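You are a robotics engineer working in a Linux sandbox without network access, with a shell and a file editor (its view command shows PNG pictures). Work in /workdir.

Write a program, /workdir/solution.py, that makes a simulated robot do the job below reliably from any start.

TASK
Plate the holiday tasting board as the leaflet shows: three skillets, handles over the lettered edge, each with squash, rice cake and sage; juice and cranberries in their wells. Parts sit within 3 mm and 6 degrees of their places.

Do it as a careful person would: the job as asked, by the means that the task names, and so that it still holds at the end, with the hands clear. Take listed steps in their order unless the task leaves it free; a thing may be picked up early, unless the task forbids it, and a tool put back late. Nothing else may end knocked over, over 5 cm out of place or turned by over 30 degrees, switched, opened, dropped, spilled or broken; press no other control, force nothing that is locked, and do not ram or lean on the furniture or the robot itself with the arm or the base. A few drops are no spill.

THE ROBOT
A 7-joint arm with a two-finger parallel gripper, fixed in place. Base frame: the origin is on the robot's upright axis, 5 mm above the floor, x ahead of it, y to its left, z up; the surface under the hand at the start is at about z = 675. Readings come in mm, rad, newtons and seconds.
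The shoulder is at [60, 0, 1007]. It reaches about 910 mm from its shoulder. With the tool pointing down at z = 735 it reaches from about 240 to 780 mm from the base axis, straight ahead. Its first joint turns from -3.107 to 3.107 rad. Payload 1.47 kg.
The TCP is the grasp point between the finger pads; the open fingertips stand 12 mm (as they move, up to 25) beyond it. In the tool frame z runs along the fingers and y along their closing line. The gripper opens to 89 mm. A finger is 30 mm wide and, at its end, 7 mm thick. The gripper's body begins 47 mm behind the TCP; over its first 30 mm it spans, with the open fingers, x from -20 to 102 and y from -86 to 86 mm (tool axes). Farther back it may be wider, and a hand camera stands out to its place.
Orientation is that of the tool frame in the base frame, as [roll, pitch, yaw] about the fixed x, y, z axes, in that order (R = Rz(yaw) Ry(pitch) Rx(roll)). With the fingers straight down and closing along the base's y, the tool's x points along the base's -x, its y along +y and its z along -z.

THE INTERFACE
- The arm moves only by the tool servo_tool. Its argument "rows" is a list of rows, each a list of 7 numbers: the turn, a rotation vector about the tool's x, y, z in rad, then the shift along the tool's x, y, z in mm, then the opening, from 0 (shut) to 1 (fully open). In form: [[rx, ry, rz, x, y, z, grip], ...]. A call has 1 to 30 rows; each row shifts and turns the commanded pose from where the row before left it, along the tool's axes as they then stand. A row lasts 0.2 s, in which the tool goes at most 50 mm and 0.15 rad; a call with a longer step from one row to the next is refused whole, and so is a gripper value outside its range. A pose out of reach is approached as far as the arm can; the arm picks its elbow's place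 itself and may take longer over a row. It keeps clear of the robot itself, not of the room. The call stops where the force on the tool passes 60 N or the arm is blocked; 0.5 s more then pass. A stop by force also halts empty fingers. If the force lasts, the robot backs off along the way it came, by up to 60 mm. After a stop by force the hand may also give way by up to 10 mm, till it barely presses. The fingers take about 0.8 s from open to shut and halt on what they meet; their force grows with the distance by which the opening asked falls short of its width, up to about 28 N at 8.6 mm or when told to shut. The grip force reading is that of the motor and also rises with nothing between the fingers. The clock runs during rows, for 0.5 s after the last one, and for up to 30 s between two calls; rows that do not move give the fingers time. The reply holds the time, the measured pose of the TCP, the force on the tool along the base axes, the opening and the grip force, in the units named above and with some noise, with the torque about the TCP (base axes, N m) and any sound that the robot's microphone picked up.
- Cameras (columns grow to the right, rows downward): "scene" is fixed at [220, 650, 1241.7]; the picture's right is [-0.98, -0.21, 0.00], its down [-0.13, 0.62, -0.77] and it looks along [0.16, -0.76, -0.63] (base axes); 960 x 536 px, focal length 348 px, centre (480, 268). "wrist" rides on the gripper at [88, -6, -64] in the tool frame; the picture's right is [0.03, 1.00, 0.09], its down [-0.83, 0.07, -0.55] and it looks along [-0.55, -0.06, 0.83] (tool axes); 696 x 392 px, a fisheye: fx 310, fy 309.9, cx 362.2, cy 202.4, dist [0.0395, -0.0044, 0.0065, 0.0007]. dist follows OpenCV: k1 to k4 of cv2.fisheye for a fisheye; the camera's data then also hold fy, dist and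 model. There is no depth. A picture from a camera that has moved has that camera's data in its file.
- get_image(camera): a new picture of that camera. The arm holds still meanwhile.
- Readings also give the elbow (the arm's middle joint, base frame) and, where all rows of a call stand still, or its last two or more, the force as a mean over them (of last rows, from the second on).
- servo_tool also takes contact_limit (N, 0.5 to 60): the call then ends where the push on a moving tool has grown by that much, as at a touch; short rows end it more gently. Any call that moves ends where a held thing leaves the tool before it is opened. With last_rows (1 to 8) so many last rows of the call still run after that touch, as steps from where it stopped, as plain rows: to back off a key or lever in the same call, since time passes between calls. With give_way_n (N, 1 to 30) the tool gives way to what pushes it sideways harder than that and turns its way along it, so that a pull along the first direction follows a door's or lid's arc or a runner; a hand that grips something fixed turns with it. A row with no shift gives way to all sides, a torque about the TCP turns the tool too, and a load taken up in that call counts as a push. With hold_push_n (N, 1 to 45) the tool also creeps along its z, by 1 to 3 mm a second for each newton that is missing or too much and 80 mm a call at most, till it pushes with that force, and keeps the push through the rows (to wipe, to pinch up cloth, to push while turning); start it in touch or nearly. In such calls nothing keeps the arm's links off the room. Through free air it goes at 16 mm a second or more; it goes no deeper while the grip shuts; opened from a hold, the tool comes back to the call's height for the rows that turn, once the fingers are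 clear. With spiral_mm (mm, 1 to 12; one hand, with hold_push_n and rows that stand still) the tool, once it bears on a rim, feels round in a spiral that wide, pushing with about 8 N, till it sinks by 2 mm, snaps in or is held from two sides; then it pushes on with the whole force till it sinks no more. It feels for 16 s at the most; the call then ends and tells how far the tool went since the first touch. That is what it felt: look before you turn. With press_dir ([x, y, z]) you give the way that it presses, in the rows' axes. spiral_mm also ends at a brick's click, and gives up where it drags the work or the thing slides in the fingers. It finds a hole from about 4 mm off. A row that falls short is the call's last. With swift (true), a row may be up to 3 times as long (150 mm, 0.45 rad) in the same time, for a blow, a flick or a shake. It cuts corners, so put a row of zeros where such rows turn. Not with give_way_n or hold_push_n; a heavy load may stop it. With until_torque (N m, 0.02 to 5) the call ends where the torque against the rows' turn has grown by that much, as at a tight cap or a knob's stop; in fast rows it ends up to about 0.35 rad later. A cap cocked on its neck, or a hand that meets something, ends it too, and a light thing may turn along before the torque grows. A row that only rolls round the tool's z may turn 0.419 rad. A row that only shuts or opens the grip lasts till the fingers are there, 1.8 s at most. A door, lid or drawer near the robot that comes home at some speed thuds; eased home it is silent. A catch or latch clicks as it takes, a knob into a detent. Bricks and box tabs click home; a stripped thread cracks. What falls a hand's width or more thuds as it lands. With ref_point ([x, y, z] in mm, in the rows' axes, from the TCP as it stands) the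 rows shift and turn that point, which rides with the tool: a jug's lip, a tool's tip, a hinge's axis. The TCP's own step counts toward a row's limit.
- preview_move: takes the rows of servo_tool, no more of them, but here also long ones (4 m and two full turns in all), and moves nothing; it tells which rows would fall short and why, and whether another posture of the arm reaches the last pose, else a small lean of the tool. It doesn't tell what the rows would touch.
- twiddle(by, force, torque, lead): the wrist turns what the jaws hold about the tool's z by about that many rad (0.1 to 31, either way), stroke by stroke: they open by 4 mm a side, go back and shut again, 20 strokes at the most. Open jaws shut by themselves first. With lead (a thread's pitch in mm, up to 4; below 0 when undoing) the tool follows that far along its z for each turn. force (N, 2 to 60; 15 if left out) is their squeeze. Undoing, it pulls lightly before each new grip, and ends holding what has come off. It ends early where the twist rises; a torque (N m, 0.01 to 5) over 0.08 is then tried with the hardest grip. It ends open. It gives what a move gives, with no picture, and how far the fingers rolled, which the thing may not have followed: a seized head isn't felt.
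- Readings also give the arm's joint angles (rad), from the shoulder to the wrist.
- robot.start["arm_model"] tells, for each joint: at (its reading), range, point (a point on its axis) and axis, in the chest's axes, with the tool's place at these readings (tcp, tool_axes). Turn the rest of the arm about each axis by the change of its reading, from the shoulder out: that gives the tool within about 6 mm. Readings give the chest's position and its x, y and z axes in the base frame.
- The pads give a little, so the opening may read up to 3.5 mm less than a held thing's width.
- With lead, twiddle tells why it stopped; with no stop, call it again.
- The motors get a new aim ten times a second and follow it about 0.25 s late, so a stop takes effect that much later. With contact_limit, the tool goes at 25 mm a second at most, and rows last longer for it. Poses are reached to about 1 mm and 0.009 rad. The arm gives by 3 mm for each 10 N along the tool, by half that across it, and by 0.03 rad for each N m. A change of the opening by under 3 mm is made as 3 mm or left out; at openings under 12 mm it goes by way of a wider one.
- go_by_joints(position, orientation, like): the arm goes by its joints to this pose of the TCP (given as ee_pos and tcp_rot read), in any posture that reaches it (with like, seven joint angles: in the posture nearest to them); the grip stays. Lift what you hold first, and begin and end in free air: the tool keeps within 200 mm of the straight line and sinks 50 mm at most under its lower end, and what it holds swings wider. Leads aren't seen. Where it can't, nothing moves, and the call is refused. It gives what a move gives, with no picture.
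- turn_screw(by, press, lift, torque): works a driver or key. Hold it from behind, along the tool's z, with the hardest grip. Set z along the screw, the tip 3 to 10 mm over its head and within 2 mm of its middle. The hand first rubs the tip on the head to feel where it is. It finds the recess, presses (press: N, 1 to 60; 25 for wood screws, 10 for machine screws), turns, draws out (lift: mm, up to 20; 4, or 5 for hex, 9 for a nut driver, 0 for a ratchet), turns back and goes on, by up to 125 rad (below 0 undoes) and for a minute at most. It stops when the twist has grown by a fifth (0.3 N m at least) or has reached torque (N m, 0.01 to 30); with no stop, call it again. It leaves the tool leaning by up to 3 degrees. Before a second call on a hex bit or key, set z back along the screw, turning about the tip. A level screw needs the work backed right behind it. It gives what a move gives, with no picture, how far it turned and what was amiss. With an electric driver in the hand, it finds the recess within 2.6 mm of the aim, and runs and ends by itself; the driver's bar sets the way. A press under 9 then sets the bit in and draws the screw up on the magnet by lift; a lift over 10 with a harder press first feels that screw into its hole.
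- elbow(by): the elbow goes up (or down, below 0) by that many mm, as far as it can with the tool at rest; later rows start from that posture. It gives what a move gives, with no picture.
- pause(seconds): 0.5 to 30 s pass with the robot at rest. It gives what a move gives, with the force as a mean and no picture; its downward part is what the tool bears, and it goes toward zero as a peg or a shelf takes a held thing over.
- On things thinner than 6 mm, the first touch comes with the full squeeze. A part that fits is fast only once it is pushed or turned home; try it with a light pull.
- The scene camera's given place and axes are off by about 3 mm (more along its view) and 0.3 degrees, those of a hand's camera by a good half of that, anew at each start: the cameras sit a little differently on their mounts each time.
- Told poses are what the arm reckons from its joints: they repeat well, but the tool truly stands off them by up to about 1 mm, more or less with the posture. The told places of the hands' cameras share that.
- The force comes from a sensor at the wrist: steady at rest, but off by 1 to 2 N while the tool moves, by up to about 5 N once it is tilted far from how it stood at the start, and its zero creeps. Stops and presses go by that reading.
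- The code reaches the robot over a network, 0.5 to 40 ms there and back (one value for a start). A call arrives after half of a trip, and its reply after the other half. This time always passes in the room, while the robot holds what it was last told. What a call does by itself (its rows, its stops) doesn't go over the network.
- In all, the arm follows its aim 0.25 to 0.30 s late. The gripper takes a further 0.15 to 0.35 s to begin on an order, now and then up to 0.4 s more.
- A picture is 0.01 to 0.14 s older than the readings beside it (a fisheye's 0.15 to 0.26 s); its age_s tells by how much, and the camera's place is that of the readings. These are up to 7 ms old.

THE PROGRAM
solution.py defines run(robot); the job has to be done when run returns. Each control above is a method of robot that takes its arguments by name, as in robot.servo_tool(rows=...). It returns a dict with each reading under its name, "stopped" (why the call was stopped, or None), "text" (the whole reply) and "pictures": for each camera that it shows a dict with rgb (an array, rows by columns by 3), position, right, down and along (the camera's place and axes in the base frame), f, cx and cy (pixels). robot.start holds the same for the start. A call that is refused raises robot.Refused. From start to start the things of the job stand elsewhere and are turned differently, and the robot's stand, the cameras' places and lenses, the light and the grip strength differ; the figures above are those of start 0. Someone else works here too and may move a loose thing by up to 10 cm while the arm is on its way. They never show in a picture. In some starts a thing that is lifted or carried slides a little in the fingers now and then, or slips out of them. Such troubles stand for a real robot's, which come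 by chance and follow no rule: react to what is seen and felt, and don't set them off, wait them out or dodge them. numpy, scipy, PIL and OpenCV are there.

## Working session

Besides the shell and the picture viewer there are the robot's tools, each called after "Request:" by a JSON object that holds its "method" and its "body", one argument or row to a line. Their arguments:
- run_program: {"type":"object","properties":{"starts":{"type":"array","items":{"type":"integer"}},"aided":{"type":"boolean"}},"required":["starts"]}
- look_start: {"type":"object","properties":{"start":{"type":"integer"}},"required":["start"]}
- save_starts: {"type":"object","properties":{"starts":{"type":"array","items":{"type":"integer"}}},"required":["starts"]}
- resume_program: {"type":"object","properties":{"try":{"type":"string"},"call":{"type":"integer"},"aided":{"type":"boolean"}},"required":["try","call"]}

Start 0 reads:
time: 0.0
ee_pos: [530.0, -65.7, 922.0]
tcp_rot: [3.142, 0.0, 3.141]
ft_force: [0.0, 0.0, 0.0]
ft_torque: [0.0, 0.0, 0.0]
opening: 88.9
finger_force: 0.1
joint angles: [1.646, -0.723, -1.541, 2.046, -0.773, 1.239, -2.717]
elbow: [126.9, -188.1, 1228.1]
chest position: [-0.0, -0.2, 1007.0]
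chest axes: [[1.0, 0.0004, 0.0], [-0.0004, 1.0, 0.0], [0.0, 0.0, 1.0]]
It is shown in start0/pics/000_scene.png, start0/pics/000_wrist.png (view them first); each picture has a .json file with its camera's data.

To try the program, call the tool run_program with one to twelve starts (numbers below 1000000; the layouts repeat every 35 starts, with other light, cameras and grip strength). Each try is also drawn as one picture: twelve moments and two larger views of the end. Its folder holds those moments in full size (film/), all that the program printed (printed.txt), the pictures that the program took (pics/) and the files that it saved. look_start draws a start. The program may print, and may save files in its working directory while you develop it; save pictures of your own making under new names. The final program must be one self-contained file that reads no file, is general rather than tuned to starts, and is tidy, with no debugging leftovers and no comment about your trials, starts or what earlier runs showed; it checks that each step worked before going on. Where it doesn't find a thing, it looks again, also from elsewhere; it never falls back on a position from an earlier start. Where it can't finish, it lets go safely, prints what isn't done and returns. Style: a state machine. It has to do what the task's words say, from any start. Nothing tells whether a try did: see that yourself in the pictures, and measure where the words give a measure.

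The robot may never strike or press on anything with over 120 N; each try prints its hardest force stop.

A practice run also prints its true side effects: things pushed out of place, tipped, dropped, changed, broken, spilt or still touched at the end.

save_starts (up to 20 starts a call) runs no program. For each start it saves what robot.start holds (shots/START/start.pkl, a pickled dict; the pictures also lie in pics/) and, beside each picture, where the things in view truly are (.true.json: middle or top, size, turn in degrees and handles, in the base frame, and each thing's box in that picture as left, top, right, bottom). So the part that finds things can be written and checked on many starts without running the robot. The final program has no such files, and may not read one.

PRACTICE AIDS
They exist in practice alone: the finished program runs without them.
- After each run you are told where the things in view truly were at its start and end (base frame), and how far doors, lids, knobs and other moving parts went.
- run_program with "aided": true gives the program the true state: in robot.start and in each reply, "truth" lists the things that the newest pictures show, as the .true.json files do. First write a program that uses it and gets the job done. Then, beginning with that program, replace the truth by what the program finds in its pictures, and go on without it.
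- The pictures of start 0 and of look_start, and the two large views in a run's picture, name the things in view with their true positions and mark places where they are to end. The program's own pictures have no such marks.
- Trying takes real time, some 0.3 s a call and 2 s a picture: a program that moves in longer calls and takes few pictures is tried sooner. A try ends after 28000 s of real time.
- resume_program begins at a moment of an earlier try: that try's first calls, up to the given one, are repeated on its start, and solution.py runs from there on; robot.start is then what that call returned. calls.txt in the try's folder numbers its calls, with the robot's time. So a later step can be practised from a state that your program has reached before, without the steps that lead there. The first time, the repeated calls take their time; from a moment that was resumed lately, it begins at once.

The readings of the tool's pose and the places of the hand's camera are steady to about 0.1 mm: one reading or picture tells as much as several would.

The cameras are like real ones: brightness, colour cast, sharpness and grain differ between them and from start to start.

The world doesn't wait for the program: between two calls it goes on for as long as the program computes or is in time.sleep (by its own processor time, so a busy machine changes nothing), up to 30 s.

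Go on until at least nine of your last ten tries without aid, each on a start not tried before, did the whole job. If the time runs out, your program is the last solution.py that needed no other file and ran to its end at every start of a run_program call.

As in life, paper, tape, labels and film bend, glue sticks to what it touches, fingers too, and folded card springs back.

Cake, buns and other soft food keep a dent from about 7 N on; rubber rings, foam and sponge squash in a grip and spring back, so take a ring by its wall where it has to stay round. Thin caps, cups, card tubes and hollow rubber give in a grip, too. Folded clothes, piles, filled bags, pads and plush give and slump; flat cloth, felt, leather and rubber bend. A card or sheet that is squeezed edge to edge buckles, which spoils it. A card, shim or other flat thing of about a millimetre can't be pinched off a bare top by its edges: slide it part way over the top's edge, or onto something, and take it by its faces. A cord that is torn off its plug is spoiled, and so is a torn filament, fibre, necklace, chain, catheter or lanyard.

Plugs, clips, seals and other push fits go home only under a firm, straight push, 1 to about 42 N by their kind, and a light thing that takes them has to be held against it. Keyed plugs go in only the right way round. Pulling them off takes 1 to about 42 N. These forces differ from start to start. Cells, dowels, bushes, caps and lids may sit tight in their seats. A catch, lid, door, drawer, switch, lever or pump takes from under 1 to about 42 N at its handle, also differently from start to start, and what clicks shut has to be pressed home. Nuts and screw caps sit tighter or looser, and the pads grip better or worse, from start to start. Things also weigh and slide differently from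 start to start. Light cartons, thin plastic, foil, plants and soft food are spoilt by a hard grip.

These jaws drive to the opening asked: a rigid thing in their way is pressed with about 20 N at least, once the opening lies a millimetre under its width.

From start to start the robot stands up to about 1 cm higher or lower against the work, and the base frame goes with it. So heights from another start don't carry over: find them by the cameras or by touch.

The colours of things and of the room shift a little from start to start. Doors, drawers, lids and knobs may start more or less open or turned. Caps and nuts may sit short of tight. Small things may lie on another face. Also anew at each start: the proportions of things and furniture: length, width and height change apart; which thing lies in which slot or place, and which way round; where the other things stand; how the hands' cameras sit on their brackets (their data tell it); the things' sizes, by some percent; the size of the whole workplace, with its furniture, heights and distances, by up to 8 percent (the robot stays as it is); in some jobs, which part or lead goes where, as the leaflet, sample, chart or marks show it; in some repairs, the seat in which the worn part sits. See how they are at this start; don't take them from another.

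```bash
cd /workdir; ls -laR . | head -50; cat start0/pics/*.json; nproc; free -g; python3 -c "import cv2, scipy, numpy; print(cv2.__version__, scipy.__version__, numpy.__version__)"
```

```text
.:
total 16
drwxr-xr-x  4 agent agent 4096 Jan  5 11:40 .
drwxr-xr-x 22 root  root  4096 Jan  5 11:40 ..
drwxr-xr-x  2 agent agent 4096 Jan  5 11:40 pics
drwxr-xr-x  3 agent agent 4096 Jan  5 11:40 start0

./pics:
total 8
drwxr-xr-x 2 agent agent 4096 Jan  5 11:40 .
drwxr-xr-x 4 agent agent 4096 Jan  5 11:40 ..

./start0:
total 12
drwxr-xr-x 3 agent agent 4096 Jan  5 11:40 .
drwxr-xr-x 4 agent agent 4096 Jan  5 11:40 ..
drwxr-xr-x 2 agent agent 4096 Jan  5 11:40 pics

./start0/pics:
total 1140
drwxr-xr-x 2 agent agent   4096 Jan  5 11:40 .
drwxr-xr-x 3 agent agent   4096 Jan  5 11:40 ..
-rw-r--r-- 1 agent agent    197 Jan  1  1970 000_scene.json
-rw-r--r-- 1 agent agent 788301 Jan  1  1970 000_scene.png
-rw-r--r-- 1 agent agent    273 Jan  1  1970 000_wrist.json
-rw-r--r-- 1 agent agent 359770 Jan  1  1970 000_wrist.png
{"position": [220.0, 650.0, 1241.7], "right": [-0.9784, -0.2069, 0.0], "down": [-0.1314, 0.6211, -0.7726], "along": [0.1599, -0.7559, -0.6349], "f": 347.9, "cx": 480.0, "cy": 268.0, "age_s": 0.098}{"position": [441.5, -72.4, 987.5], "right": [-0.0252, 0.9957, -0.0894], "down": [0.8334, 0.0703, 0.5483], "along": [0.5522, -0.0607, -0.8315], "f": 310.0, "cx": 362.2, "cy": 202.4, "fy": 309.9, "dist": [0.0395, -0.0044, 0.0065, 0.0007], "model": "fisheye", "age_s": 0.211}2
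               total        used        free      shared  buff/cache   available
Mem:               3           0           3           0           0           3
Swap:              0           0           0
4.12.0 1.16.1 2.3.5
```

View /workdir/start0/pics/000_scene.png

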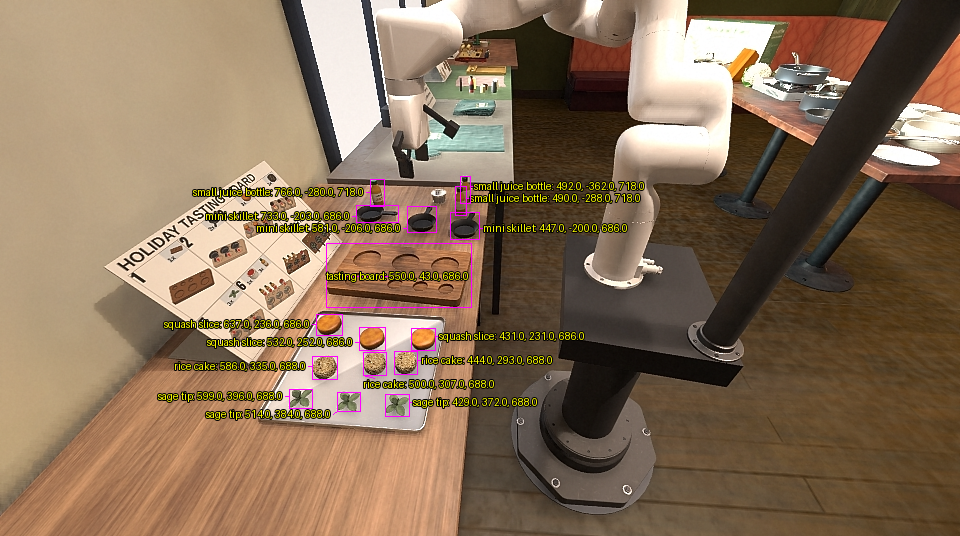

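View /workdir/start0/pics/000_wrist.png

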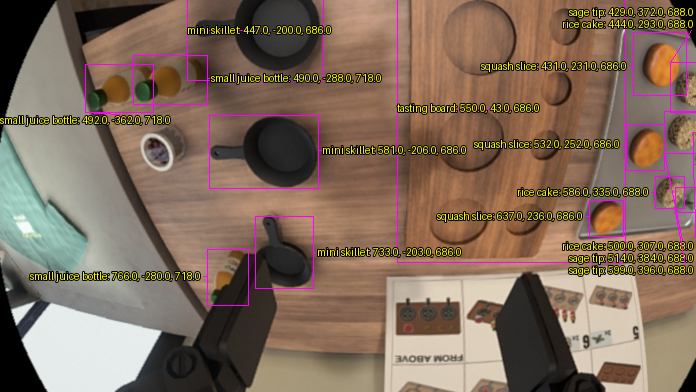

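Request:
{"method": "save_starts", "body": {
  "starts": [0,1,2,3,4,5,6,7,8,9,10,11]
}}

```text
shots/0: start.pkl, pics/000_scene.true.json, pics/000_wrist.true.json
shots/1: start.pkl, pics/000_scene.true.json, pics/000_wrist.true.json
shots/2: start.pkl, pics/000_scene.true.json, pics/000_wrist.true.json
shots/3: start.pkl, pics/000_scene.true.json, pics/000_wrist.true.json
shots/4: start.pkl, pics/000_scene.true.json, pics/000_wrist.true.json
shots/5: start.pkl, pics/000_scene.true.json, pics/000_wrist.true.json
shots/6: start.pkl, pics/000_scene.true.json, pics/000_wrist.true.json
shots/7: start.pkl, pics/000_scene.true.json, pics/000_wrist.true.json
shots/8: start.pkl, pics/000_scene.true.json, pics/000_wrist.true.json
shots/9: start.pkl, pics/000_scene.true.json, pics/000_wrist.true.json
shots/10: start.pkl, pics/000_scene.true.json, pics/000_wrist.true.json
shots/11: start.pkl, pics/000_scene.true.json, pics/000_wrist.true.json
```

```bash
cd /workdir; ls -R shots/0; cat shots/0/pics/000_scene.true.json; echo; cat shots/0/pics/000_wrist.true.json; python3 -c "
import pickle
d=pickle.load(open('shots/0/start.pkl','rb'))
for k,v in d.items():
    if k!='pictures': print(k,v)
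for k,v in d['pictures'].items():
    print(k,{a:(b if a!='rgb' else b.shape) for a,b in v.items()})
"
```

```text
shots/0:
pics
start.pkl

shots/0/pics:
000_scene.json
000_scene.png
000_scene.true.json
000_wrist.json
000_wrist.png
000_wrist.true.json
{"time_s": 0.0, "things": [{"name": "tasting board", "centre": [550.0, 43.0, 686.0], "size": [318.0, 179.0, 22.0], "yaw": 4.0, "tilt": 0, "foot_top_z": [674.0, 697.0], "box": [326, 243, 471, 307]}, {"name": "mini skillet", "centre": [447.0, -200.0, 686.0], "size": [85.0, 129.0, 22.0], "yaw": -4.0, "tilt": 0, "foot_top_z": [674.0, 697.0], "box": [450, 212, 479, 239]}, {"name": "small juice bottle", "centre": [490.0, -288.0, 718.0], "size": [33.0, 33.0, 87.0], "yaw": 100.0, "tilt": 0, "foot_top_z": [675.0, 761.0], "box": [455, 186, 466, 215]}, {"name": "squash slice", "centre": [431.0, 231.0, 686.0], "size": [48.0, 48.0, 16.0], "yaw": 158.0, "tilt": 0, "foot_top_z": [678.0, 694.0], "box": [411, 328, 435, 350]}, {"name": "rice cake", "centre": [444.0, 293.0, 688.0], "size": [40.0, 40.0, 20.0], "yaw": -74.0, "tilt": 0, "foot_top_z": [678.0, 698.0], "box": [394, 351, 417, 374]}, {"name": "sage tip", "centre": [429.0, 372.0, 688.0], "size": [48.0, 43.0, 20.0], "yaw": -42.0, "tilt": 0, "foot_top_z": [677.0, 698.0], "box": [385, 394, 409, 416]}, {"name": "mini skillet", "centre": [581.0, -206.0, 686.0], "size": [85.0, 129.0, 22.0], "yaw": 2.0, "tilt": 0, "foot_top_z": [674.0, 697.0], "box": [407, 206, 436, 232]}, {"name": "small juice bottle", "centre": [492.0, -362.0, 718.0], "size": [33.0, 33.0, 87.0], "yaw": -1.0, "tilt": 0, "foot_top_z": [675.0, 761.0], "box": [460, 176, 470, 203]}, {"name": "squash slice", "centre": [532.0, 252.0, 686.0], "size": [48.0, 48.0, 16.0], "yaw": 39.0, "tilt": 0, "foot_top_z": [678.0, 694.0], "box":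 [359, 327, 385, 350]}, {"name": "rice cake", "centre": [500.0, 307.0, 688.0], "size": [40.0, 40.0, 20.0], "yaw": -29.0, "tilt": 0, "foot_top_z": [678.0, 698.0], "box": [363, 352, 386, 375]}, {"name": "sage tip", "centre": [514.0, 384.0, 688.0], "size": [48.0, 43.0, 20.0], "yaw": -34.0, "tilt": 0, "foot_top_z": [677.0, 698.0], "box": [337, 392, 360, 411]}, {"name": "mini skillet", "centre": [733.0, -203.0, 686.0], "size": [85.0, 129.0, 22.0], "yaw": -84.0, "tilt": 0, "foot_top_z": [674.0, 697.0], "box": [356, 205, 398, 222]}, {"name": "small juice bottle", "centre": [766.0, -280.0, 718.0], "size": [33.0, 33.0, 87.0], "yaw": -121.0, "tilt": 0, "foot_top_z": [675.0, 761.0], "box": [370, 179, 384, 206]}, {"name": "squash slice", "centre": [637.0, 236.0, 686.0], "size": [48.0, 48.0, 16.0], "yaw": 77.0, "tilt": 0, "foot_top_z": [678.0, 694.0], "box": [316, 314, 342, 335]}, {"name": "rice cake", "centre": [586.0, 335.0, 688.0], "size": [40.0, 40.0, 20.0], "yaw": -52.0, "tilt": 0, "foot_top_z": [678.0, 698.0], "box": [312, 356, 337, 379]}, {"name": "sage tip", "centre": [599.0, 396.0, 688.0], "size": [48.0, 43.0, 20.0], "yaw": -26.0, "tilt": 0, "foot_top_z": [677.0, 698.0], "box": [289, 389, 312, 408]}]}
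{"time_s": 0.0, "things": [{"name": "tasting board", "centre": [550.0, 43.0, 686.0], "size": [318.0, 179.0, 22.0], "yaw": 4.0, "tilt": 0, "foot_top_z": [674.0, 697.0], "box": [397, -41, 625, 262]}, {"name": "mini skillet", "centre": [447.0, -200.0, 686.0], "size": [85.0, 129.0, 22.0], "yaw": -4.0, "tilt": 0, "foot_top_z": [674.0, 697.0], "box": [187, -22, 323, 80]}, {"name": "small juice bottle", "centre": [490.0, -288.0, 718.0], "size": [33.0, 33.0, 87.0], "yaw": 100.0, "tilt": 0, "foot_top_z": [675.0, 761.0], "box": [133, 55, 207, 104]}, {"name": "squash slice", "centre": [431.0, 231.0, 686.0], "size": [48.0, 48.0, 16.0], "yaw": 158.0, "tilt": 0, "foot_top_z": [678.0, 694.0], "box": [633, 32, 686, 95]}, {"name": "rice cake", "centre": [444.0, 293.0, 688.0], "size": [40.0, 40.0, 20.0], "yaw": -74.0, "tilt": 0, "foot_top_z": [678.0, 698.0], "box": [670, 62, 712, 112]}, {"name": "sage tip", "centre": [429.0, 372.0, 688.0], "size": [48.0, 43.0, 20.0], "yaw": -42.0, "tilt": 0, "foot_top_z": [677.0, 698.0], "box": [707, 69, 727, 106]}, {"name": "mini skillet", "centre": [581.0, -206.0, 686.0], "size": [85.0, 129.0, 22.0], "yaw": 2.0, "tilt": 0, "foot_top_z": [674.0, 697.0], "box": [209, 115, 318, 188]}, {"name": "small juice bottle", "centre": [492.0, -362.0, 718.0], "size": [33.0, 33.0, 87.0], "yaw": -1.0, "tilt": 0, "foot_top_z": [675.0, 761.0], "box": [85, 64, 153, 112]}, {"name": "squash slice", "centre": [532.0, 252.0, 686.0], "size": [48.0, 48.0, 16.0], "yaw": 39.0, "tilt": 0, "foot_top_z": [678.0, 694.0], "box": [626, 124, 664, 170]}, {"name": "rice cake", "centre": [500.0, 307.0, 688.0], "size": [40.0, 40.0, 20.0], "yaw": -29.0, "tilt": 0, "foot_top_z": [678.0, 698.0], "box": [664, 111, 700, 153]}, {"name": "sage tip", "centre": [514.0, 384.0, 688.0], "size": [48.0,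 43.0, 20.0], "yaw": -34.0, "tilt": 0, "foot_top_z": [677.0, 698.0], "box": [693, 132, 719, 164]}, {"name": "mini skillet", "centre": [733.0, -203.0, 686.0], "size": [85.0, 129.0, 22.0], "yaw": -84.0, "tilt": 0, "foot_top_z": [674.0, 697.0], "box": [255, 216, 313, 288]}, {"name": "small juice bottle", "centre": [766.0, -280.0, 718.0], "size": [33.0, 33.0, 87.0], "yaw": -121.0, "tilt": 0, "foot_top_z": [675.0, 761.0], "box": [207, 249, 248, 305]}, {"name": "squash slice", "centre": [637.0, 236.0, 686.0], "size": [48.0, 48.0, 16.0], "yaw": 77.0, "tilt": 0, "foot_top_z": [678.0, 694.0], "box": [589, 200, 623, 236]}, {"name": "rice cake", "centre": [586.0, 335.0, 688.0], "size": [40.0, 40.0, 20.0], "yaw": -52.0, "tilt": 0, "foot_top_z": [678.0, 698.0], "box": [655, 176, 684, 208]}, {"name": "sage tip", "centre": [599.0, 396.0, 688.0], "size": [48.0, 43.0, 20.0], "yaw": -26.0, "tilt": 0, "foot_top_z": [677.0, 698.0], "box": [675, 187, 696, 212]}]}stopped None
text time: 0.0
ee_pos: [530.0, -65.7, 922.0]
tcp_rot: [3.142, 0.0, 3.141]
ft_force: [0.0, 0.0, 0.0]
ft_torque: [0.0, 0.0, 0.0]
opening: 88.9
finger_force: 0.1
joint angles: [1.646, -0.723, -1.541, 2.046, -0.773, 1.239, -2.717]
elbow: [126.9, -188.1, 1228.1]
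chest position: [-0.0, -0.2, 1007.0]
chest axes: [[1.0, 0.0004, 0.0], [-0.0004, 1.0, 0.0], [0.0, 0.0, 1.0]]
time 0.0
ee_pos [530.0, -65.7, 922.0]
tcp_rot [3.142, 0.0, 3.141]
ft_force [0.0, 0.0, 0.0]
ft_torque [0.0, 0.0, 0.0]
opening 88.9
finger_force 0.1
joint angles [1.646, -0.723, -1.541, 2.046, -0.773, 1.239, -2.717]
elbow [126.9, -188.1, 1228.1]
chest position [-0.0, -0.2, 1007.0]
chest axes [[1.0, 0.0004, 0.0], [-0.0004, 1.0, 0.0], [0.0, 0.0, 1.0]]
arm_model {'at': [1.6455, -0.72222, -1.54043, 2.04605, -0.7737, 1.23953, -2.718], 'range': [[-3.05433, 3.05433], [-2.02458, 2.05949], [-3.05433, 3.05433], [-0.05236, 3.15905], [-3.05433, 3.05433], [-1.65806, 3.10669], [-3.05433, 3.05433]], 'point': [[60.0, 0.0, 0.0], [60.0, 0.0, 0.0], [74.4, -193.1, 219.9], [126.7, -188.0, 220.9], [460.7, -97.1, 161.9], [460.7, -97.1, 161.9], [530.0, -65.9, 64.9]], 'axis': [[0.0, 0.0, 1.0], [-0.9972, -0.0746, 0.0], [0.0493, -0.6592, 0.7504], [-0.0862, 0.7457, 0.6607], [0.8623, 0.3881, -0.3254], [-0.4105, 0.9119, -0.0001], [-0.0002, -0.0002, -1.0]], 'slides': [False, False, False, False, False, False, False], 'tcp': [529.9, -65.9, -84.9], 'tool_axes': [[-1.0, 0.0006, 0.0002], [0.0006, 1.0, -0.0002], [-0.0002, -0.0002, -1.0]]}
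scene {'position': array([ 220. ,  650. , 1241.7]), 'right': array([-0.9784, -0.2069,  0.    ]), 'down': array([-0.1314,  0.6211, -0.7726]), 'along': array([ 0.1599, -0.7559, -0.6349]), 'f': 347.9, 'cx': 480.0, 'cy': 268.0, 'age_s': 0.098, 'rgb': (536, 960, 3)}
wrist {'position': array([441.5, -72.4, 987.5]), 'right': array([-0.0252,  0.9957, -0.0894]), 'down': array([0.8334, 0.0703, 0.5483]), 'along': array([ 0.5522, -0.0607, -0.8315]), 'f': 310.0, 'cx': 362.2, 'cy': 202.4, 'fy': 309.9, 'dist': array([ 0.0395, -0.0044,  0.0065,  0.0007]), 'model': 'fisheye', 'age_s': 0.211, 'rgb': (392, 696, 3)}
```

```bash
cd /workdir; python3 -c "
import pickle,cv2,numpy as np,json
ims=[]
for s in range(12):
    d=pickle.load(open(f'shots/{s}/start.pkl','rb'))
    p=d['pictures']['scene']
    print(s,d['ee_pos'],d['tcp_rot'],p['position'],p['along'],p['f'],d['joint angles'])
    ims.append(cv2.resize(p['rgb'][100:500,80:620,::-1],None,fx=1.2,fy=1.2))
    for t in json.load(open(f'shots/{s}/pics/000_scene.true.json'))['things'][:6]: print('    ',t['name'],t['centre'],t['size'],t['yaw'],t['foot_top_z'])
cv2.imwrite('/tmp/m.png',np.vstack([np.hstack(ims[i*3:i*3+3]) for i in range(4)]))
ims=[]
for s in range(12):
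    d=pickle.load(open(f'shots/{s}/start.pkl','rb'))
    p=d['pictures']['wrist']
    ims.append(p['rgb'][:,:,::-1])
cv2.imwrite('/tmp/w.png',np.vstack([np.hstack(ims[i*3:i*3+3]) for i in range(4)]))
"
```

```text
0 [530.0, -65.7, 922.0] [3.142, 0.0, 3.141] [ 220.   650.  1241.7] [ 0.1599 -0.7559 -0.6349] 347.9 [1.646, -0.723, -1.541, 2.046, -0.773, 1.239, -2.717]
     tasting board [550.0, 43.0, 686.0] [318.0, 179.0, 22.0] 4.0 [674.0, 697.0]
     mini skillet [447.0, -200.0, 686.0] [85.0, 129.0, 22.0] -4.0 [674.0, 697.0]
     small juice bottle [490.0, -288.0, 718.0] [33.0, 33.0, 87.0] 100.0 [675.0, 761.0]
     squash slice [431.0, 231.0, 686.0] [48.0, 48.0, 16.0] 158.0 [678.0, 694.0]
     rice cake [444.0, 293.0, 688.0] [40.0, 40.0, 20.0] -74.0 [678.0, 698.0]
     sage tip [429.0, 372.0, 688.0] [48.0, 43.0, 20.0] -42.0 [677.0, 698.0]
1 [449.2, -112.9, 975.1] [-3.14, 0.0, -3.142] [  50.  -500.  1229.3] [ 0.7223  0.0171 -0.6914] 339.9 [-1.798, -0.876, 1.168, 2.187, 0.792, 1.447, 2.203]
     tasting board [449.0, -144.0, 674.0] [342.0, 193.0, 20.0] -4.0 [664.0, 684.0]
     mini skillet [319.0, -320.0, 674.0] [91.0, 139.0, 20.0] 5.0 [664.0, 684.0]
     small juice bottle [280.0, -423.0, 704.0] [36.0, 36.0, 79.0] 24.0 [664.0, 743.0]
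     squash slice [381.0, 61.0, 675.0] [52.0, 52.0, 15.0] 121.0 [668.0, 682.0]
     rice cake [382.0, 142.0, 677.0] [43.0, 43.0, 18.0] -21.0 [668.0, 686.0]
     sage tip [406.0, 210.0, 676.0] [52.0, 46.0, 18.0] -63.0 [666.0, 686.0]
2 [533.8, -17.8, 952.2] [3.141, 0.0, -3.139] [  50.  -500.  1428.3] [ 0.5465  0.3013 -0.7814] 360.8 [1.29, 0.956, -1.754, 1.974, 0.939, 1.482, 2.426]
     tasting board [582.0, -128.0, 713.0] [346.0, 195.0, 22.0] 175.0 [702.0, 723.0]
     mini skillet [410.0, -370.0, 713.0] [93.0, 141.0, 22.0] -48.0 [702.0, 723.0]
     small juice bottle [505.0, -652.0, 744.0] [36.0, 36.0, 84.0] -18.0 [702.0, 786.0]
     squash slice [495.0, 95.0, 713.0] [52.0, 52.0, 16.0] -79.0 [705.0, 721.0]
     rice cake [527.0, 182.0, 715.0] [43.0, 43.0, 20.0] -161.0 [705.0, 725.0]
     sage tip [555.0, 260.0, 715.0] [52.0, 46.0, 19.0] -68.0 [704.0, 725.0]
3 [378.3, 231.2, 918.5] [-3.141, 0.002, -3.14] [ 220. -500. 1231.] [-0.1726  0.4609 -0.8705] 287.4 [0.757, -0.197, -0.124, 2.396, -0.031, 0.939, -2.489]
     tasting board [487.0, -75.0, 676.0] [329.0, 186.0, 20.0] 9.0 [666.0, 686.0]
     mini skillet [330.0, -379.0, 676.0] [88.0, 134.0, 20.0] 29.0 [666.0, 686.0]
     small juice bottle [415.0, -481.0, 705.0] [34.0, 34.0, 80.0] 105.0 [666.0, 745.0]
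     squash slice [500.0, 205.0, 677.0] [50.0, 50.0, 15.0] -180.0 [670.0, 684.0]
     rice cake [515.0, 276.0, 679.0] [41.0, 41.0, 19.0] -117.0 [670.0, 688.0]
     sage tip [539.0, 365.0, 678.0] [50.0, 44.0, 18.0] -67.0 [668.0, 688.0]
4 [301.2, 403.7, 1013.9] [3.14, 0.002, -3.141] [ 400.   500.  1299.5] [-0.0703 -0.5131 -0.8555] 386.9 [0.998, -0.026, 0.033, 1.936, 0.002, 1.23, -2.11]
     tasting board [514.0, 73.0, 744.0] [315.0, 178.0, 21.0] -81.0 [733.0, 754.0]
     mini skillet [403.0, -259.0, 744.0] [84.0, 128.0, 21.0] -140.0 [733.0, 754.0]
     small juice bottle [549.0, -331.0, 775.0] [33.0, 33.0, 82.0] 49.0 [733.0, 816.0]
     squash slice [384.0, 339.0, 745.0] [48.0, 48.0, 15.0] 152.0 [737.0, 752.0]
     rice cake [378.0, 419.0, 747.0] [39.0, 39.0, 19.0] 11.0 [737.0, 756.0]
     sage tip [371.0, 482.0, 746.0] [48.0, 42.0, 19.0] -53.0 [736.0, 756.0]
5 [476.8, 11.8, 1064.7] [-3.142, 0.0, 3.141] [ 220.   650.  1527.7] [ 0.5171 -0.4012 -0.7561] 364.0 [1.487, -0.658, -1.079, 1.948, -0.571, 1.55, -2.615]
     tasting board [531.0, -6.0, 811.0] [361.0, 204.0, 24.0] 84.0 [799.0, 823.0]
     mini skillet [279.0, -263.0, 811.0] [97.0, 147.0, 24.0] -6.0 [798.0, 823.0]
     small juice bottle [309.0, -60.0, 846.0] [38.0, 38.0, 95.0] -72.0 [799.0, 893.0]
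     squash slice [465.0, 341.0, 811.0] [55.0, 55.0, 18.0] -42.0 [802.0, 820.0]
     rice cake [485.0, 415.0, 813.0] [45.0, 45.0, 22.0] -124.0 [802.0, 824.0]
     sage tip [537.0, 495.0, 813.0] [55.0, 48.0, 21.0] -72.0 [801.0, 825.0]
6 [350.4, 304.4, 1115.0] [3.141, 0.002, -3.14] [ 220.  -500.  1400.9] [-0.0519  0.8383 -0.5427] 424.8 [0.798, -0.183, 0.009, 1.813, 0.002, 1.511, -2.335]
     tasting board [253.0, 389.0, 844.0] [365.0, 206.0, 23.0] 33.0 [832.0, 855.0]
     mini skillet [490.0, 41.0, 844.0] [98.0, 149.0, 22.0] 149.0 [832.0, 855.0]
     small juice bottle [541.0, -107.0, 876.0] [38.0, 38.0, 88.0] -85.0 [832.0, 920.0]
     squash slice [68.0, 484.0, 845.0] [55.0, 55.0, 16.0] -110.0 [837.0, 853.0]
     rice cake [11.0, 554.0, 847.0] [46.0, 46.0, 20.0] 57.0 [837.0, 857.0]
     sage tip [-29.0, 617.0, 846.0] [55.0, 49.0, 20.0] -10.0 [835.0, 857.0]
7 [412.2, 237.4, 1049.9] [3.141, 0.0, 3.141] [ 400. -500. 1476.] [-0.179   0.4311 -0.8844] 292.2 [0.792, -0.188, -0.182, 2.0, -0.035, 1.326, -2.519]
     tasting board [580.0, -120.0, 761.0] [350.0, 198.0, 20.0] -88.0 [751.0, 771.0]
     mini skillet [513.0, -589.0, 761.0] [94.0, 143.0, 20.0] -2.0 [751.0, 771.0]
     small juice bottle [517.0, -470.0, 790.0] [37.0, 37.0, 77.0] 74.0 [751.0, 828.0]
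     squash slice [523.0, 141.0, 762.0] [53.0, 53.0, 14.0] -77.0 [755.0, 770.0]
     rice cake [516.0, 225.0, 764.0] [44.0, 44.0, 18.0] 47.0 [755.0, 773.0]
     sage tip [536.0, 298.0, 764.0] [53.0, 47.0, 17.0] -49.0 [754.0, 774.0]
8 [358.1, -47.2, 1120.5] [-3.142, 0.0, -3.14] [ 220.   500.  1379.1] [ 0.4769 -0.1085 -0.8722] 287.4 [-1.806, -1.185, 0.693, 2.03, 0.737, 2.063, 2.042]
     tasting board [567.0, 163.0, 823.0] [360.0, 203.0, 22.0] -84.0 [812.0, 834.0]
     mini skillet [361.0, -11.0, 823.0] [96.0, 146.0, 22.0] -141.0 [812.0, 834.0]
     small juice bottle [441.0, -176.0, 855.0] [38.0, 38.0, 86.0] 149.0 [812.0, 898.0]
     squash slice [296.0, 450.0, 824.0] [54.0, 54.0, 16.0] -25.0 [816.0, 832.0]
     rice cake [337.0, 505.0, 826.0] [45.0, 45.0, 20.0] -154.0 [816.0, 836.0]
     sage tip [337.0, 613.0, 826.0] [54.0, 48.0, 20.0] -55.0 [815.0, 837.0]
9 [292.0, 364.7, 1059.3] [3.142, 0.0, -3.141] [ 400.  -500.  1456.1] [ 0.3539  0.5743 -0.7382] 337.6 [0.995, -0.161, 0.007, 1.95, 0.002, 1.353, -2.138]
     tasting board [528.0, 102.0, 741.0] [313.0, 176.0, 20.0] -78.0 [731.0, 751.0]
     mini skillet [361.0, 72.0, 741.0] [84.0, 127.0, 20.0] -8.0 [731.0, 751.0]
     small juice bottle [380.0, -222.0, 770.0] [33.0, 33.0, 78.0] -108.0 [731.0, 809.0]
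     squash slice [464.0, 348.0, 742.0] [47.0, 47.0, 15.0] -45.0 [735.0, 750.0]
     rice cake [416.0, 427.0, 744.0] [39.0, 39.0, 18.0] 131.0 [735.0, 753.0]
     sage tip [433.0, 501.0, 744.0] [47.0, 42.0, 18.0] -44.0 [734.0, 753.0]
10 [455.2, 279.3, 1032.1] [-3.141, 0.0, 3.141] [ 220.   650.  1335.8] [ 0.427  -0.7893 -0.4413] 328.5 [0.569, 0.016, 0.045, 1.834, 0.0, 1.29, -2.525]
     tasting board [393.0, -151.0, 778.0] [331.0, 187.0, 23.0] -136.0 [767.0, 790.0]
     mini skillet [192.0, -372.0, 778.0] [89.0, 135.0, 23.0] -1.0 [767.0, 790.0]
     small juice bottle [336.0, -520.0, 812.0] [35.0, 35.0, 89.0] -63.0 [767.0, 856.0]
     squash slice [435.0, 141.0, 779.0] [50.0, 50.0, 17.0] -11.0 [771.0, 788.0]
     rice cake [429.0, 218.0, 781.0] [41.0, 41.0, 21.0] -28.0 [771.0, 792.0]
     sage tip [440.0, 290.0, 781.0] [50.0, 44.0, 20.0] -45.0 [770.0, 792.0]
11 [266.5, -277.7, 941.7] [3.142, 0.002, -3.14] [  50.   500.  1226.2] [ 0.2205 -0.6987 -0.6806] 353.7 [-0.93, -0.394, -0.002, 2.503, 0.0, 1.031, 2.21]
     tasting board [515.0, -75.0, 671.0] [316.0, 178.0, 21.0] -92.0 [660.0, 681.0]
     mini skillet [333.0, -276.0, 671.0] [85.0, 129.0, 21.0] -7.0 [660.0, 681.0]
     small juice bottle [636.0, -483.0, 702.0] [33.0, 33.0, 84.0] -61.0 [660.0, 744.0]
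     squash slice [430.0, 197.0, 671.0] [48.0, 48.0, 16.0] 119.0 [664.0, 679.0]
     rice cake [442.0, 262.0, 673.0] [40.0, 40.0, 19.0] 78.0 [664.0, 683.0]
     sage tip [468.0, 323.0, 673.0] [48.0, 42.0, 19.0] -61.0 [662.0, 683.0]
```

View /tmp/m.png

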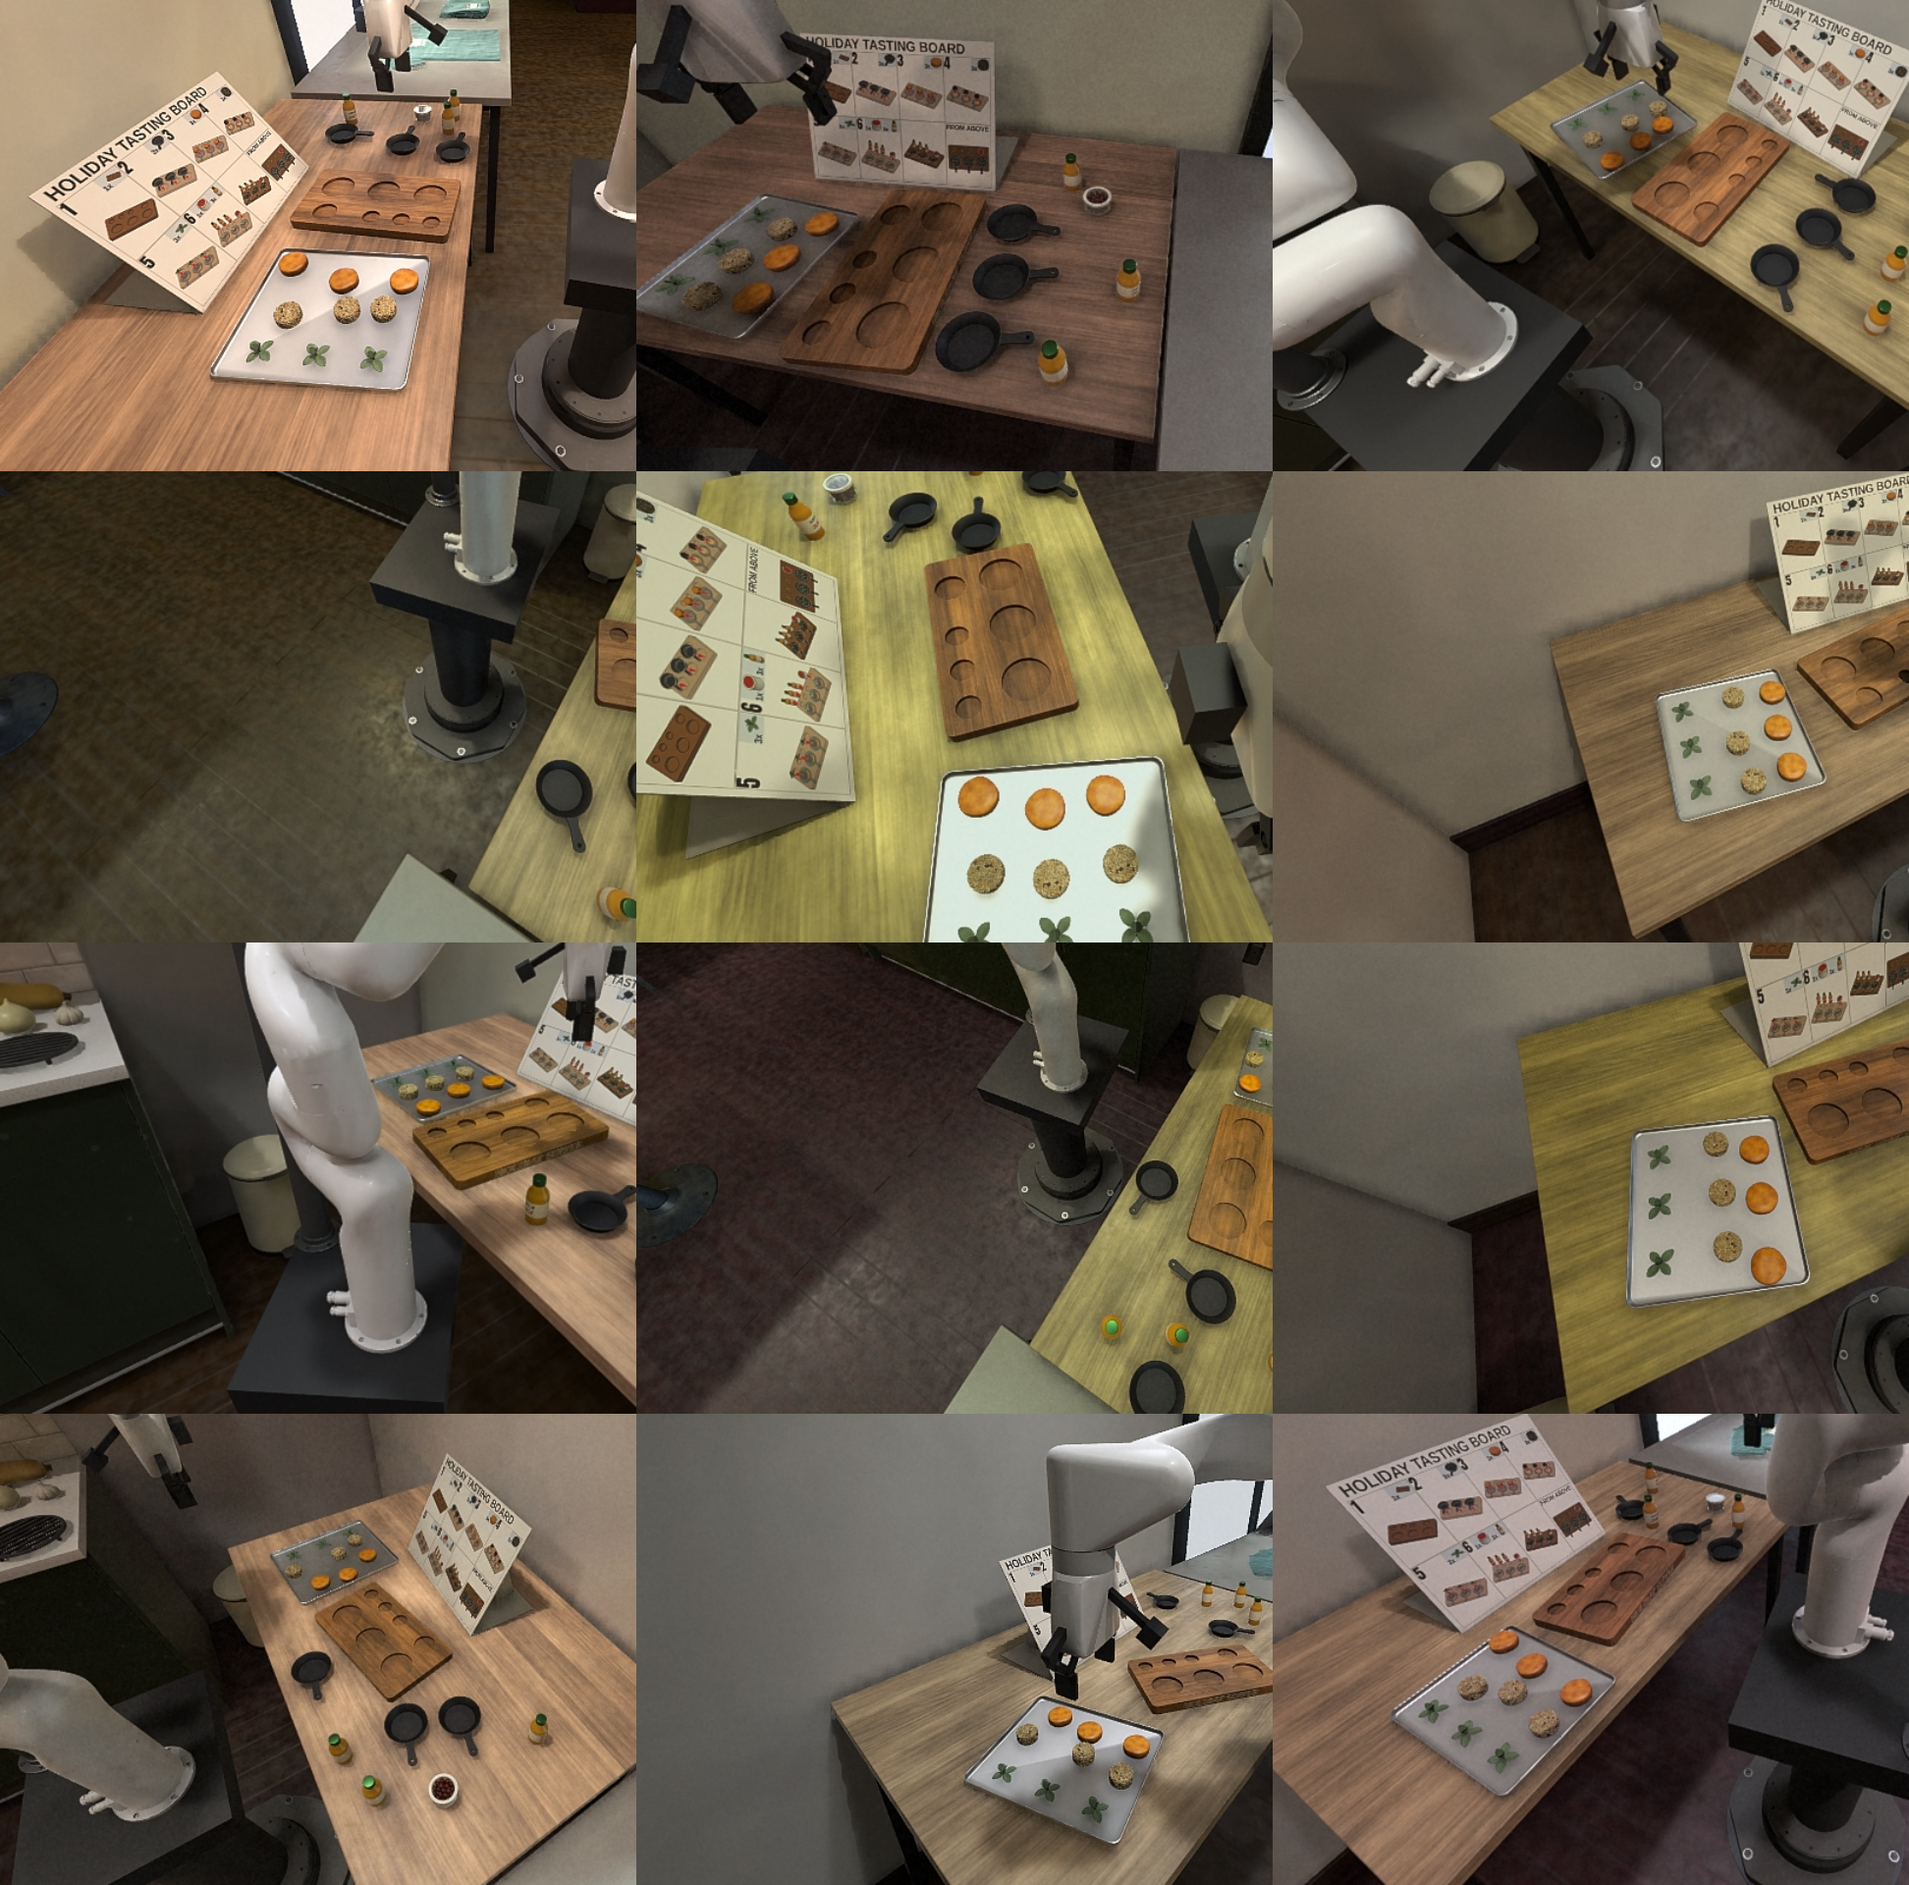

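View /tmp/w.png

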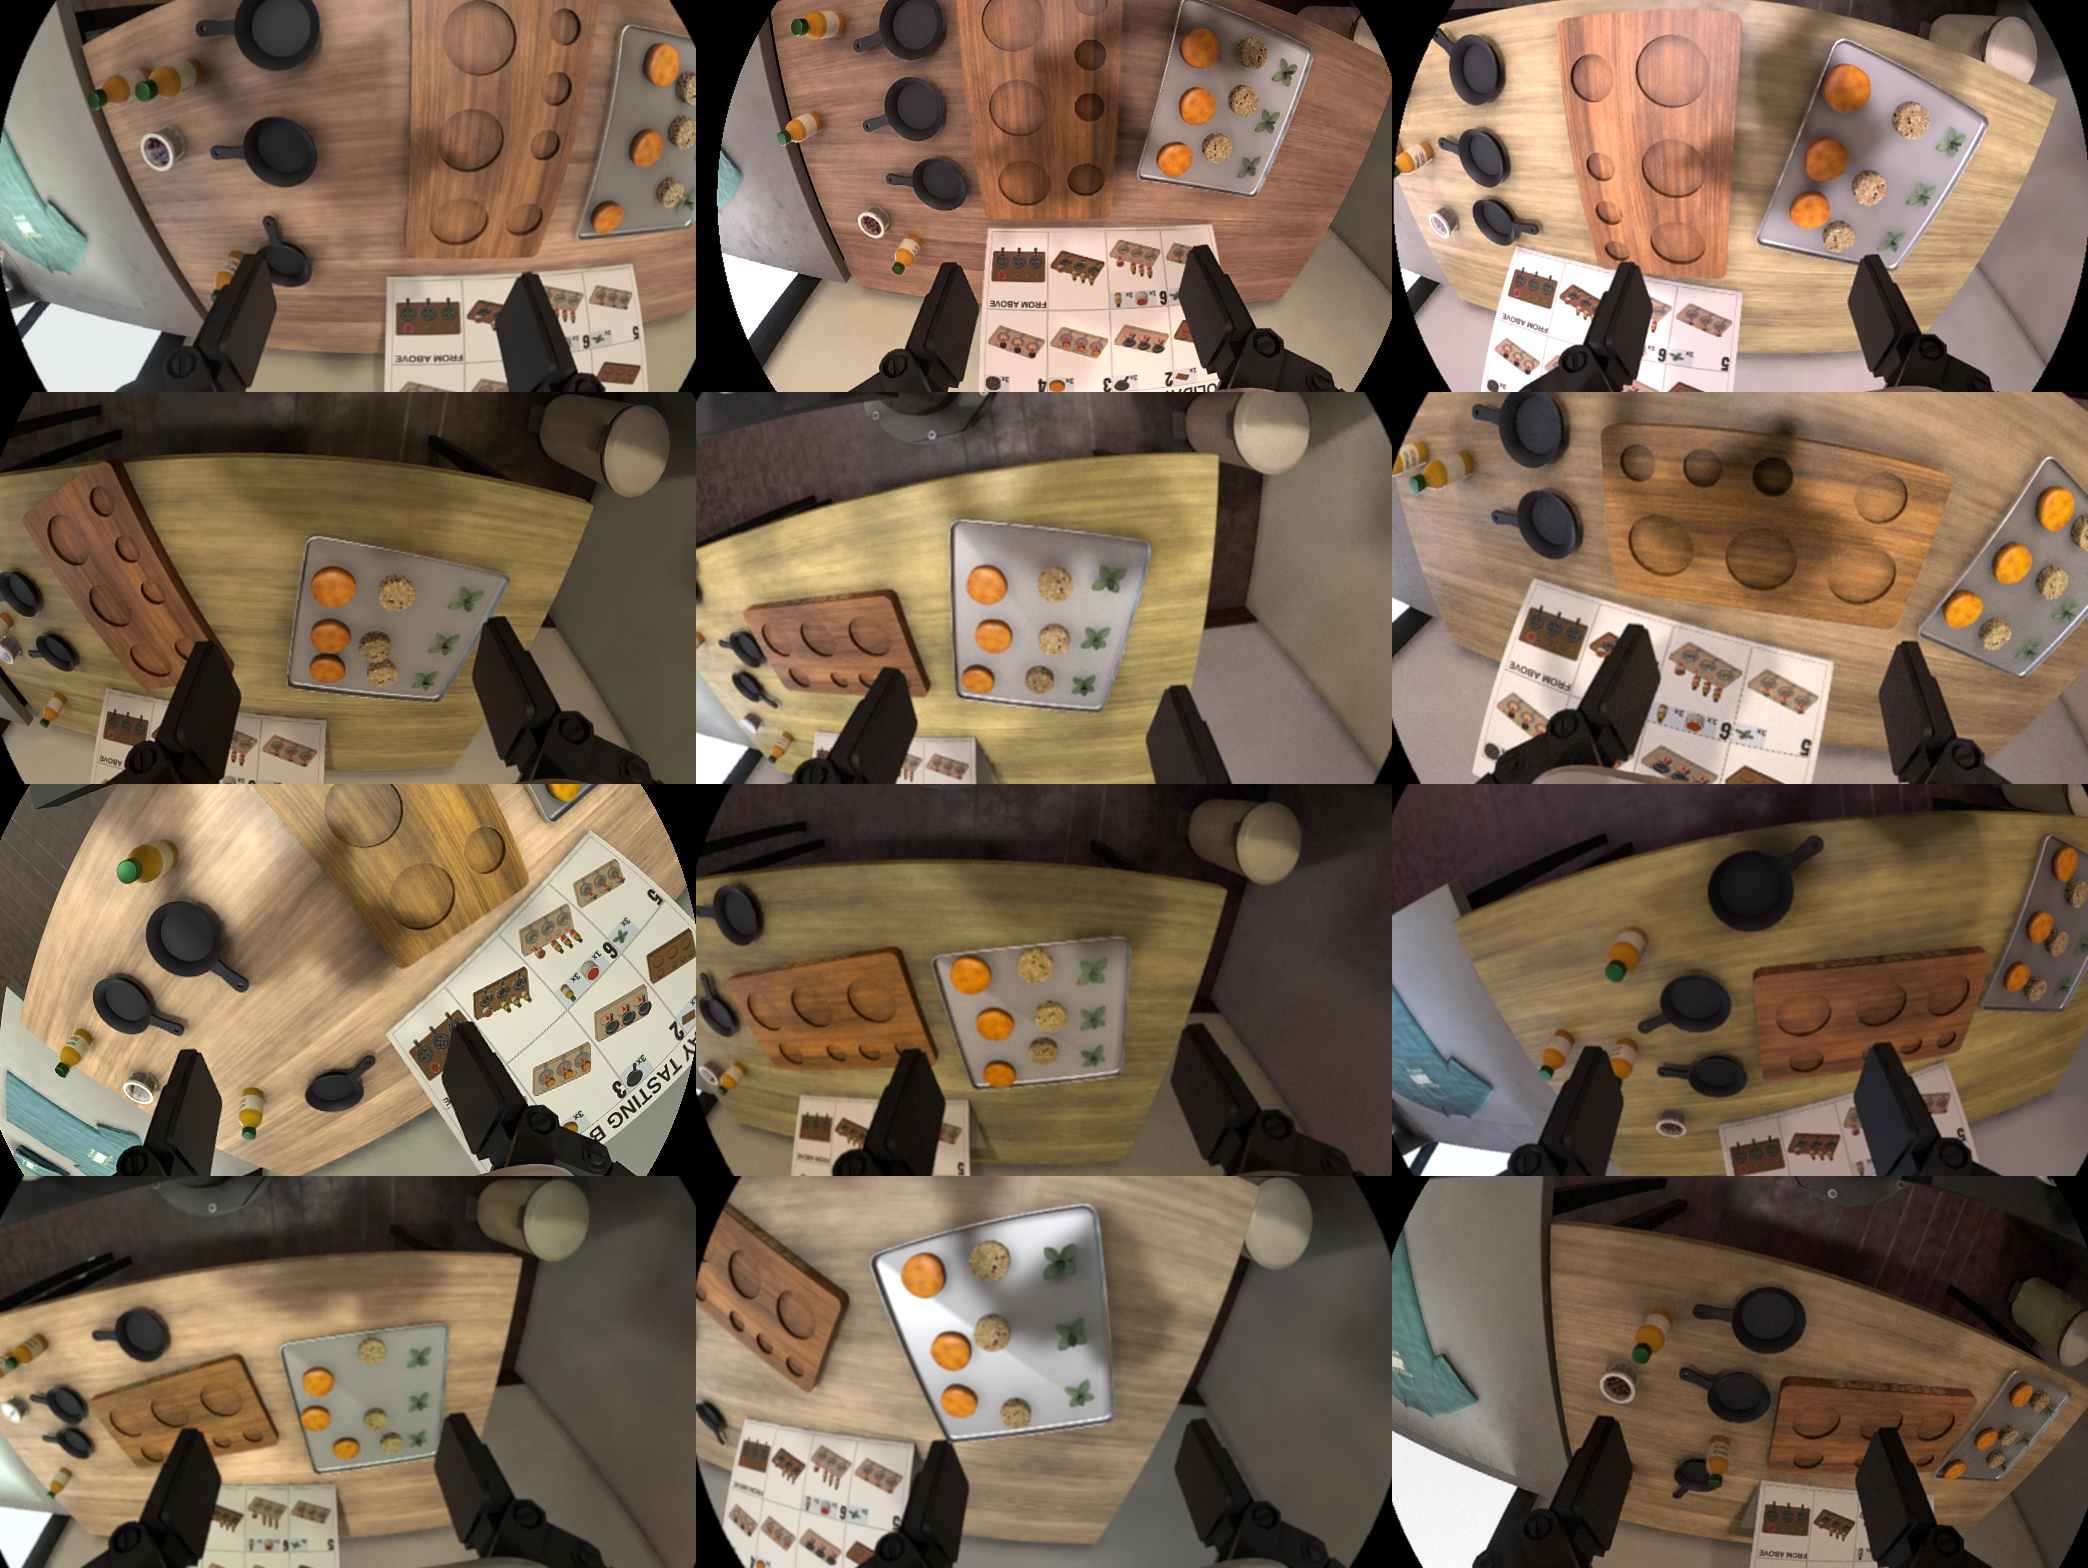

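```bash
mkdir -p /workdir/dev; cd /workdir; cat > dev/base.py <<'EOF'
import numpy as np, cv2, pickle, time
from scipy.spatial.transform import Rotation as Rot

def down(yaw):
    """tool pointing down, tool x along base direction yaw"""
    c,s=np.cos(yaw),np.sin(yaw)
    return np.array([[c,s,0],[s,-c,0],[0,0,-1.]])

class Arm:
    def __init__(s,robot):
        s.r=robot; s.take(robot.start); s.grip=1.0
        s.cp=s.p.copy(); s.cR=s.R.copy()
    def take(s,o):
        s.o=o; s.p=np.array(o['ee_pos'],float); s.R=Rot.from_euler('xyz',o['tcp_rot']).as_matrix(); return o
    def rows(s,p,R,grip,step=45,rstep=0.14,p0=None,R0=None):
        p0=s.cp if p0 is None else p0; R0=s.cR if R0 is None else R0
        rv=Rot.from_matrix(R0.T@R).as_rotvec()
        n=int(max(1,np.ceil(np.linalg.norm(p-p0)/step),np.ceil(np.linalg.norm(rv)/rstep)))
        out=[];Rk=R0
        for k in range(n):
            out.append([*(rv/n),*(Rk.T@((p-p0)/n)),grip]); Rk=Rk@Rot.from_rotvec(rv/n).as_matrix()
        return [[float(v) for v in r] for r in out]
    def move(s,p,R=None,grip=None,step=45,**kw):
        p=np.array(p,float); R=s.cR if R is None else R
        if grip is not None: s.grip=grip
        rows=s.rows(p,R,s.grip,step)
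        for i in range(0,len(rows),30):
            o=s.take(s.r.servo_tool(rows=rows[i:i+30],**kw))
            if o['stopped']:
                s.cp=s.p.copy(); s.cR=s.R.copy(); return o
        s.cp=p; s.cR=R
        return o
EOF
cat dev/base.py > solution.py; cat >> solution.py <<'EOF'
def run(robot):
    a=Arm(robot)
    print(robot.start.get('truth'))
    shots=[]
    def look(p,R,grip=None):
        t=time.time()
        o=a.move(p,R,grip)
        print('cmd',p,'got',o['ee_pos'],o['tcp_rot'],np.round(Rot.from_matrix(a.R.T@R).as_rotvec(),4),o['stopped'],list(o.get('pictures',{}).keys()),o['joint angles'],o['time'],time.time()-t)
        o=robot.get_image(camera='wrist'); shots.append(o)
        return o
    o=look([680,60,960],down(np.pi)@Rot.from_euler('y',-0.2).as_matrix())
    print(o['text']); print(o.keys()); print(a.o['text']); print(a.o.keys())
    look([720,0,860],down(np.pi)@Rot.from_euler('y',-0.3).as_matrix())
    look([720,150,860],down(np.pi)@Rot.from_euler('y',-0.3).as_matrix())
    look([720,150,920],down(np.pi)@Rot.from_euler('y',-0.5).as_matrix())
    look([720,0,920],down(np.pi)@Rot.from_euler('y',-0.5).as_matrix())
    look([520,43,860],down(np.pi)@Rot.from_euler('y',0.55).as_matrix())
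    look([480,240,780],down(np.pi))
    look([490,380,740],down(np.pi))
    look([470,384,730],down(np.pi)@Rot.from_euler('y',-0.3).as_matrix())
    look([490,380,860],down(np.pi))
    look([540,-206,860],down(np.pi))
    look([560,-206,770],down(np.pi))
    look([580,-320,810],down(np.pi))
    look([550,-150,790],down(-np.pi/2))
    pickle.dump(shots,open('shots.pkl','wb'))
EOF
```

```text
(no output)
```

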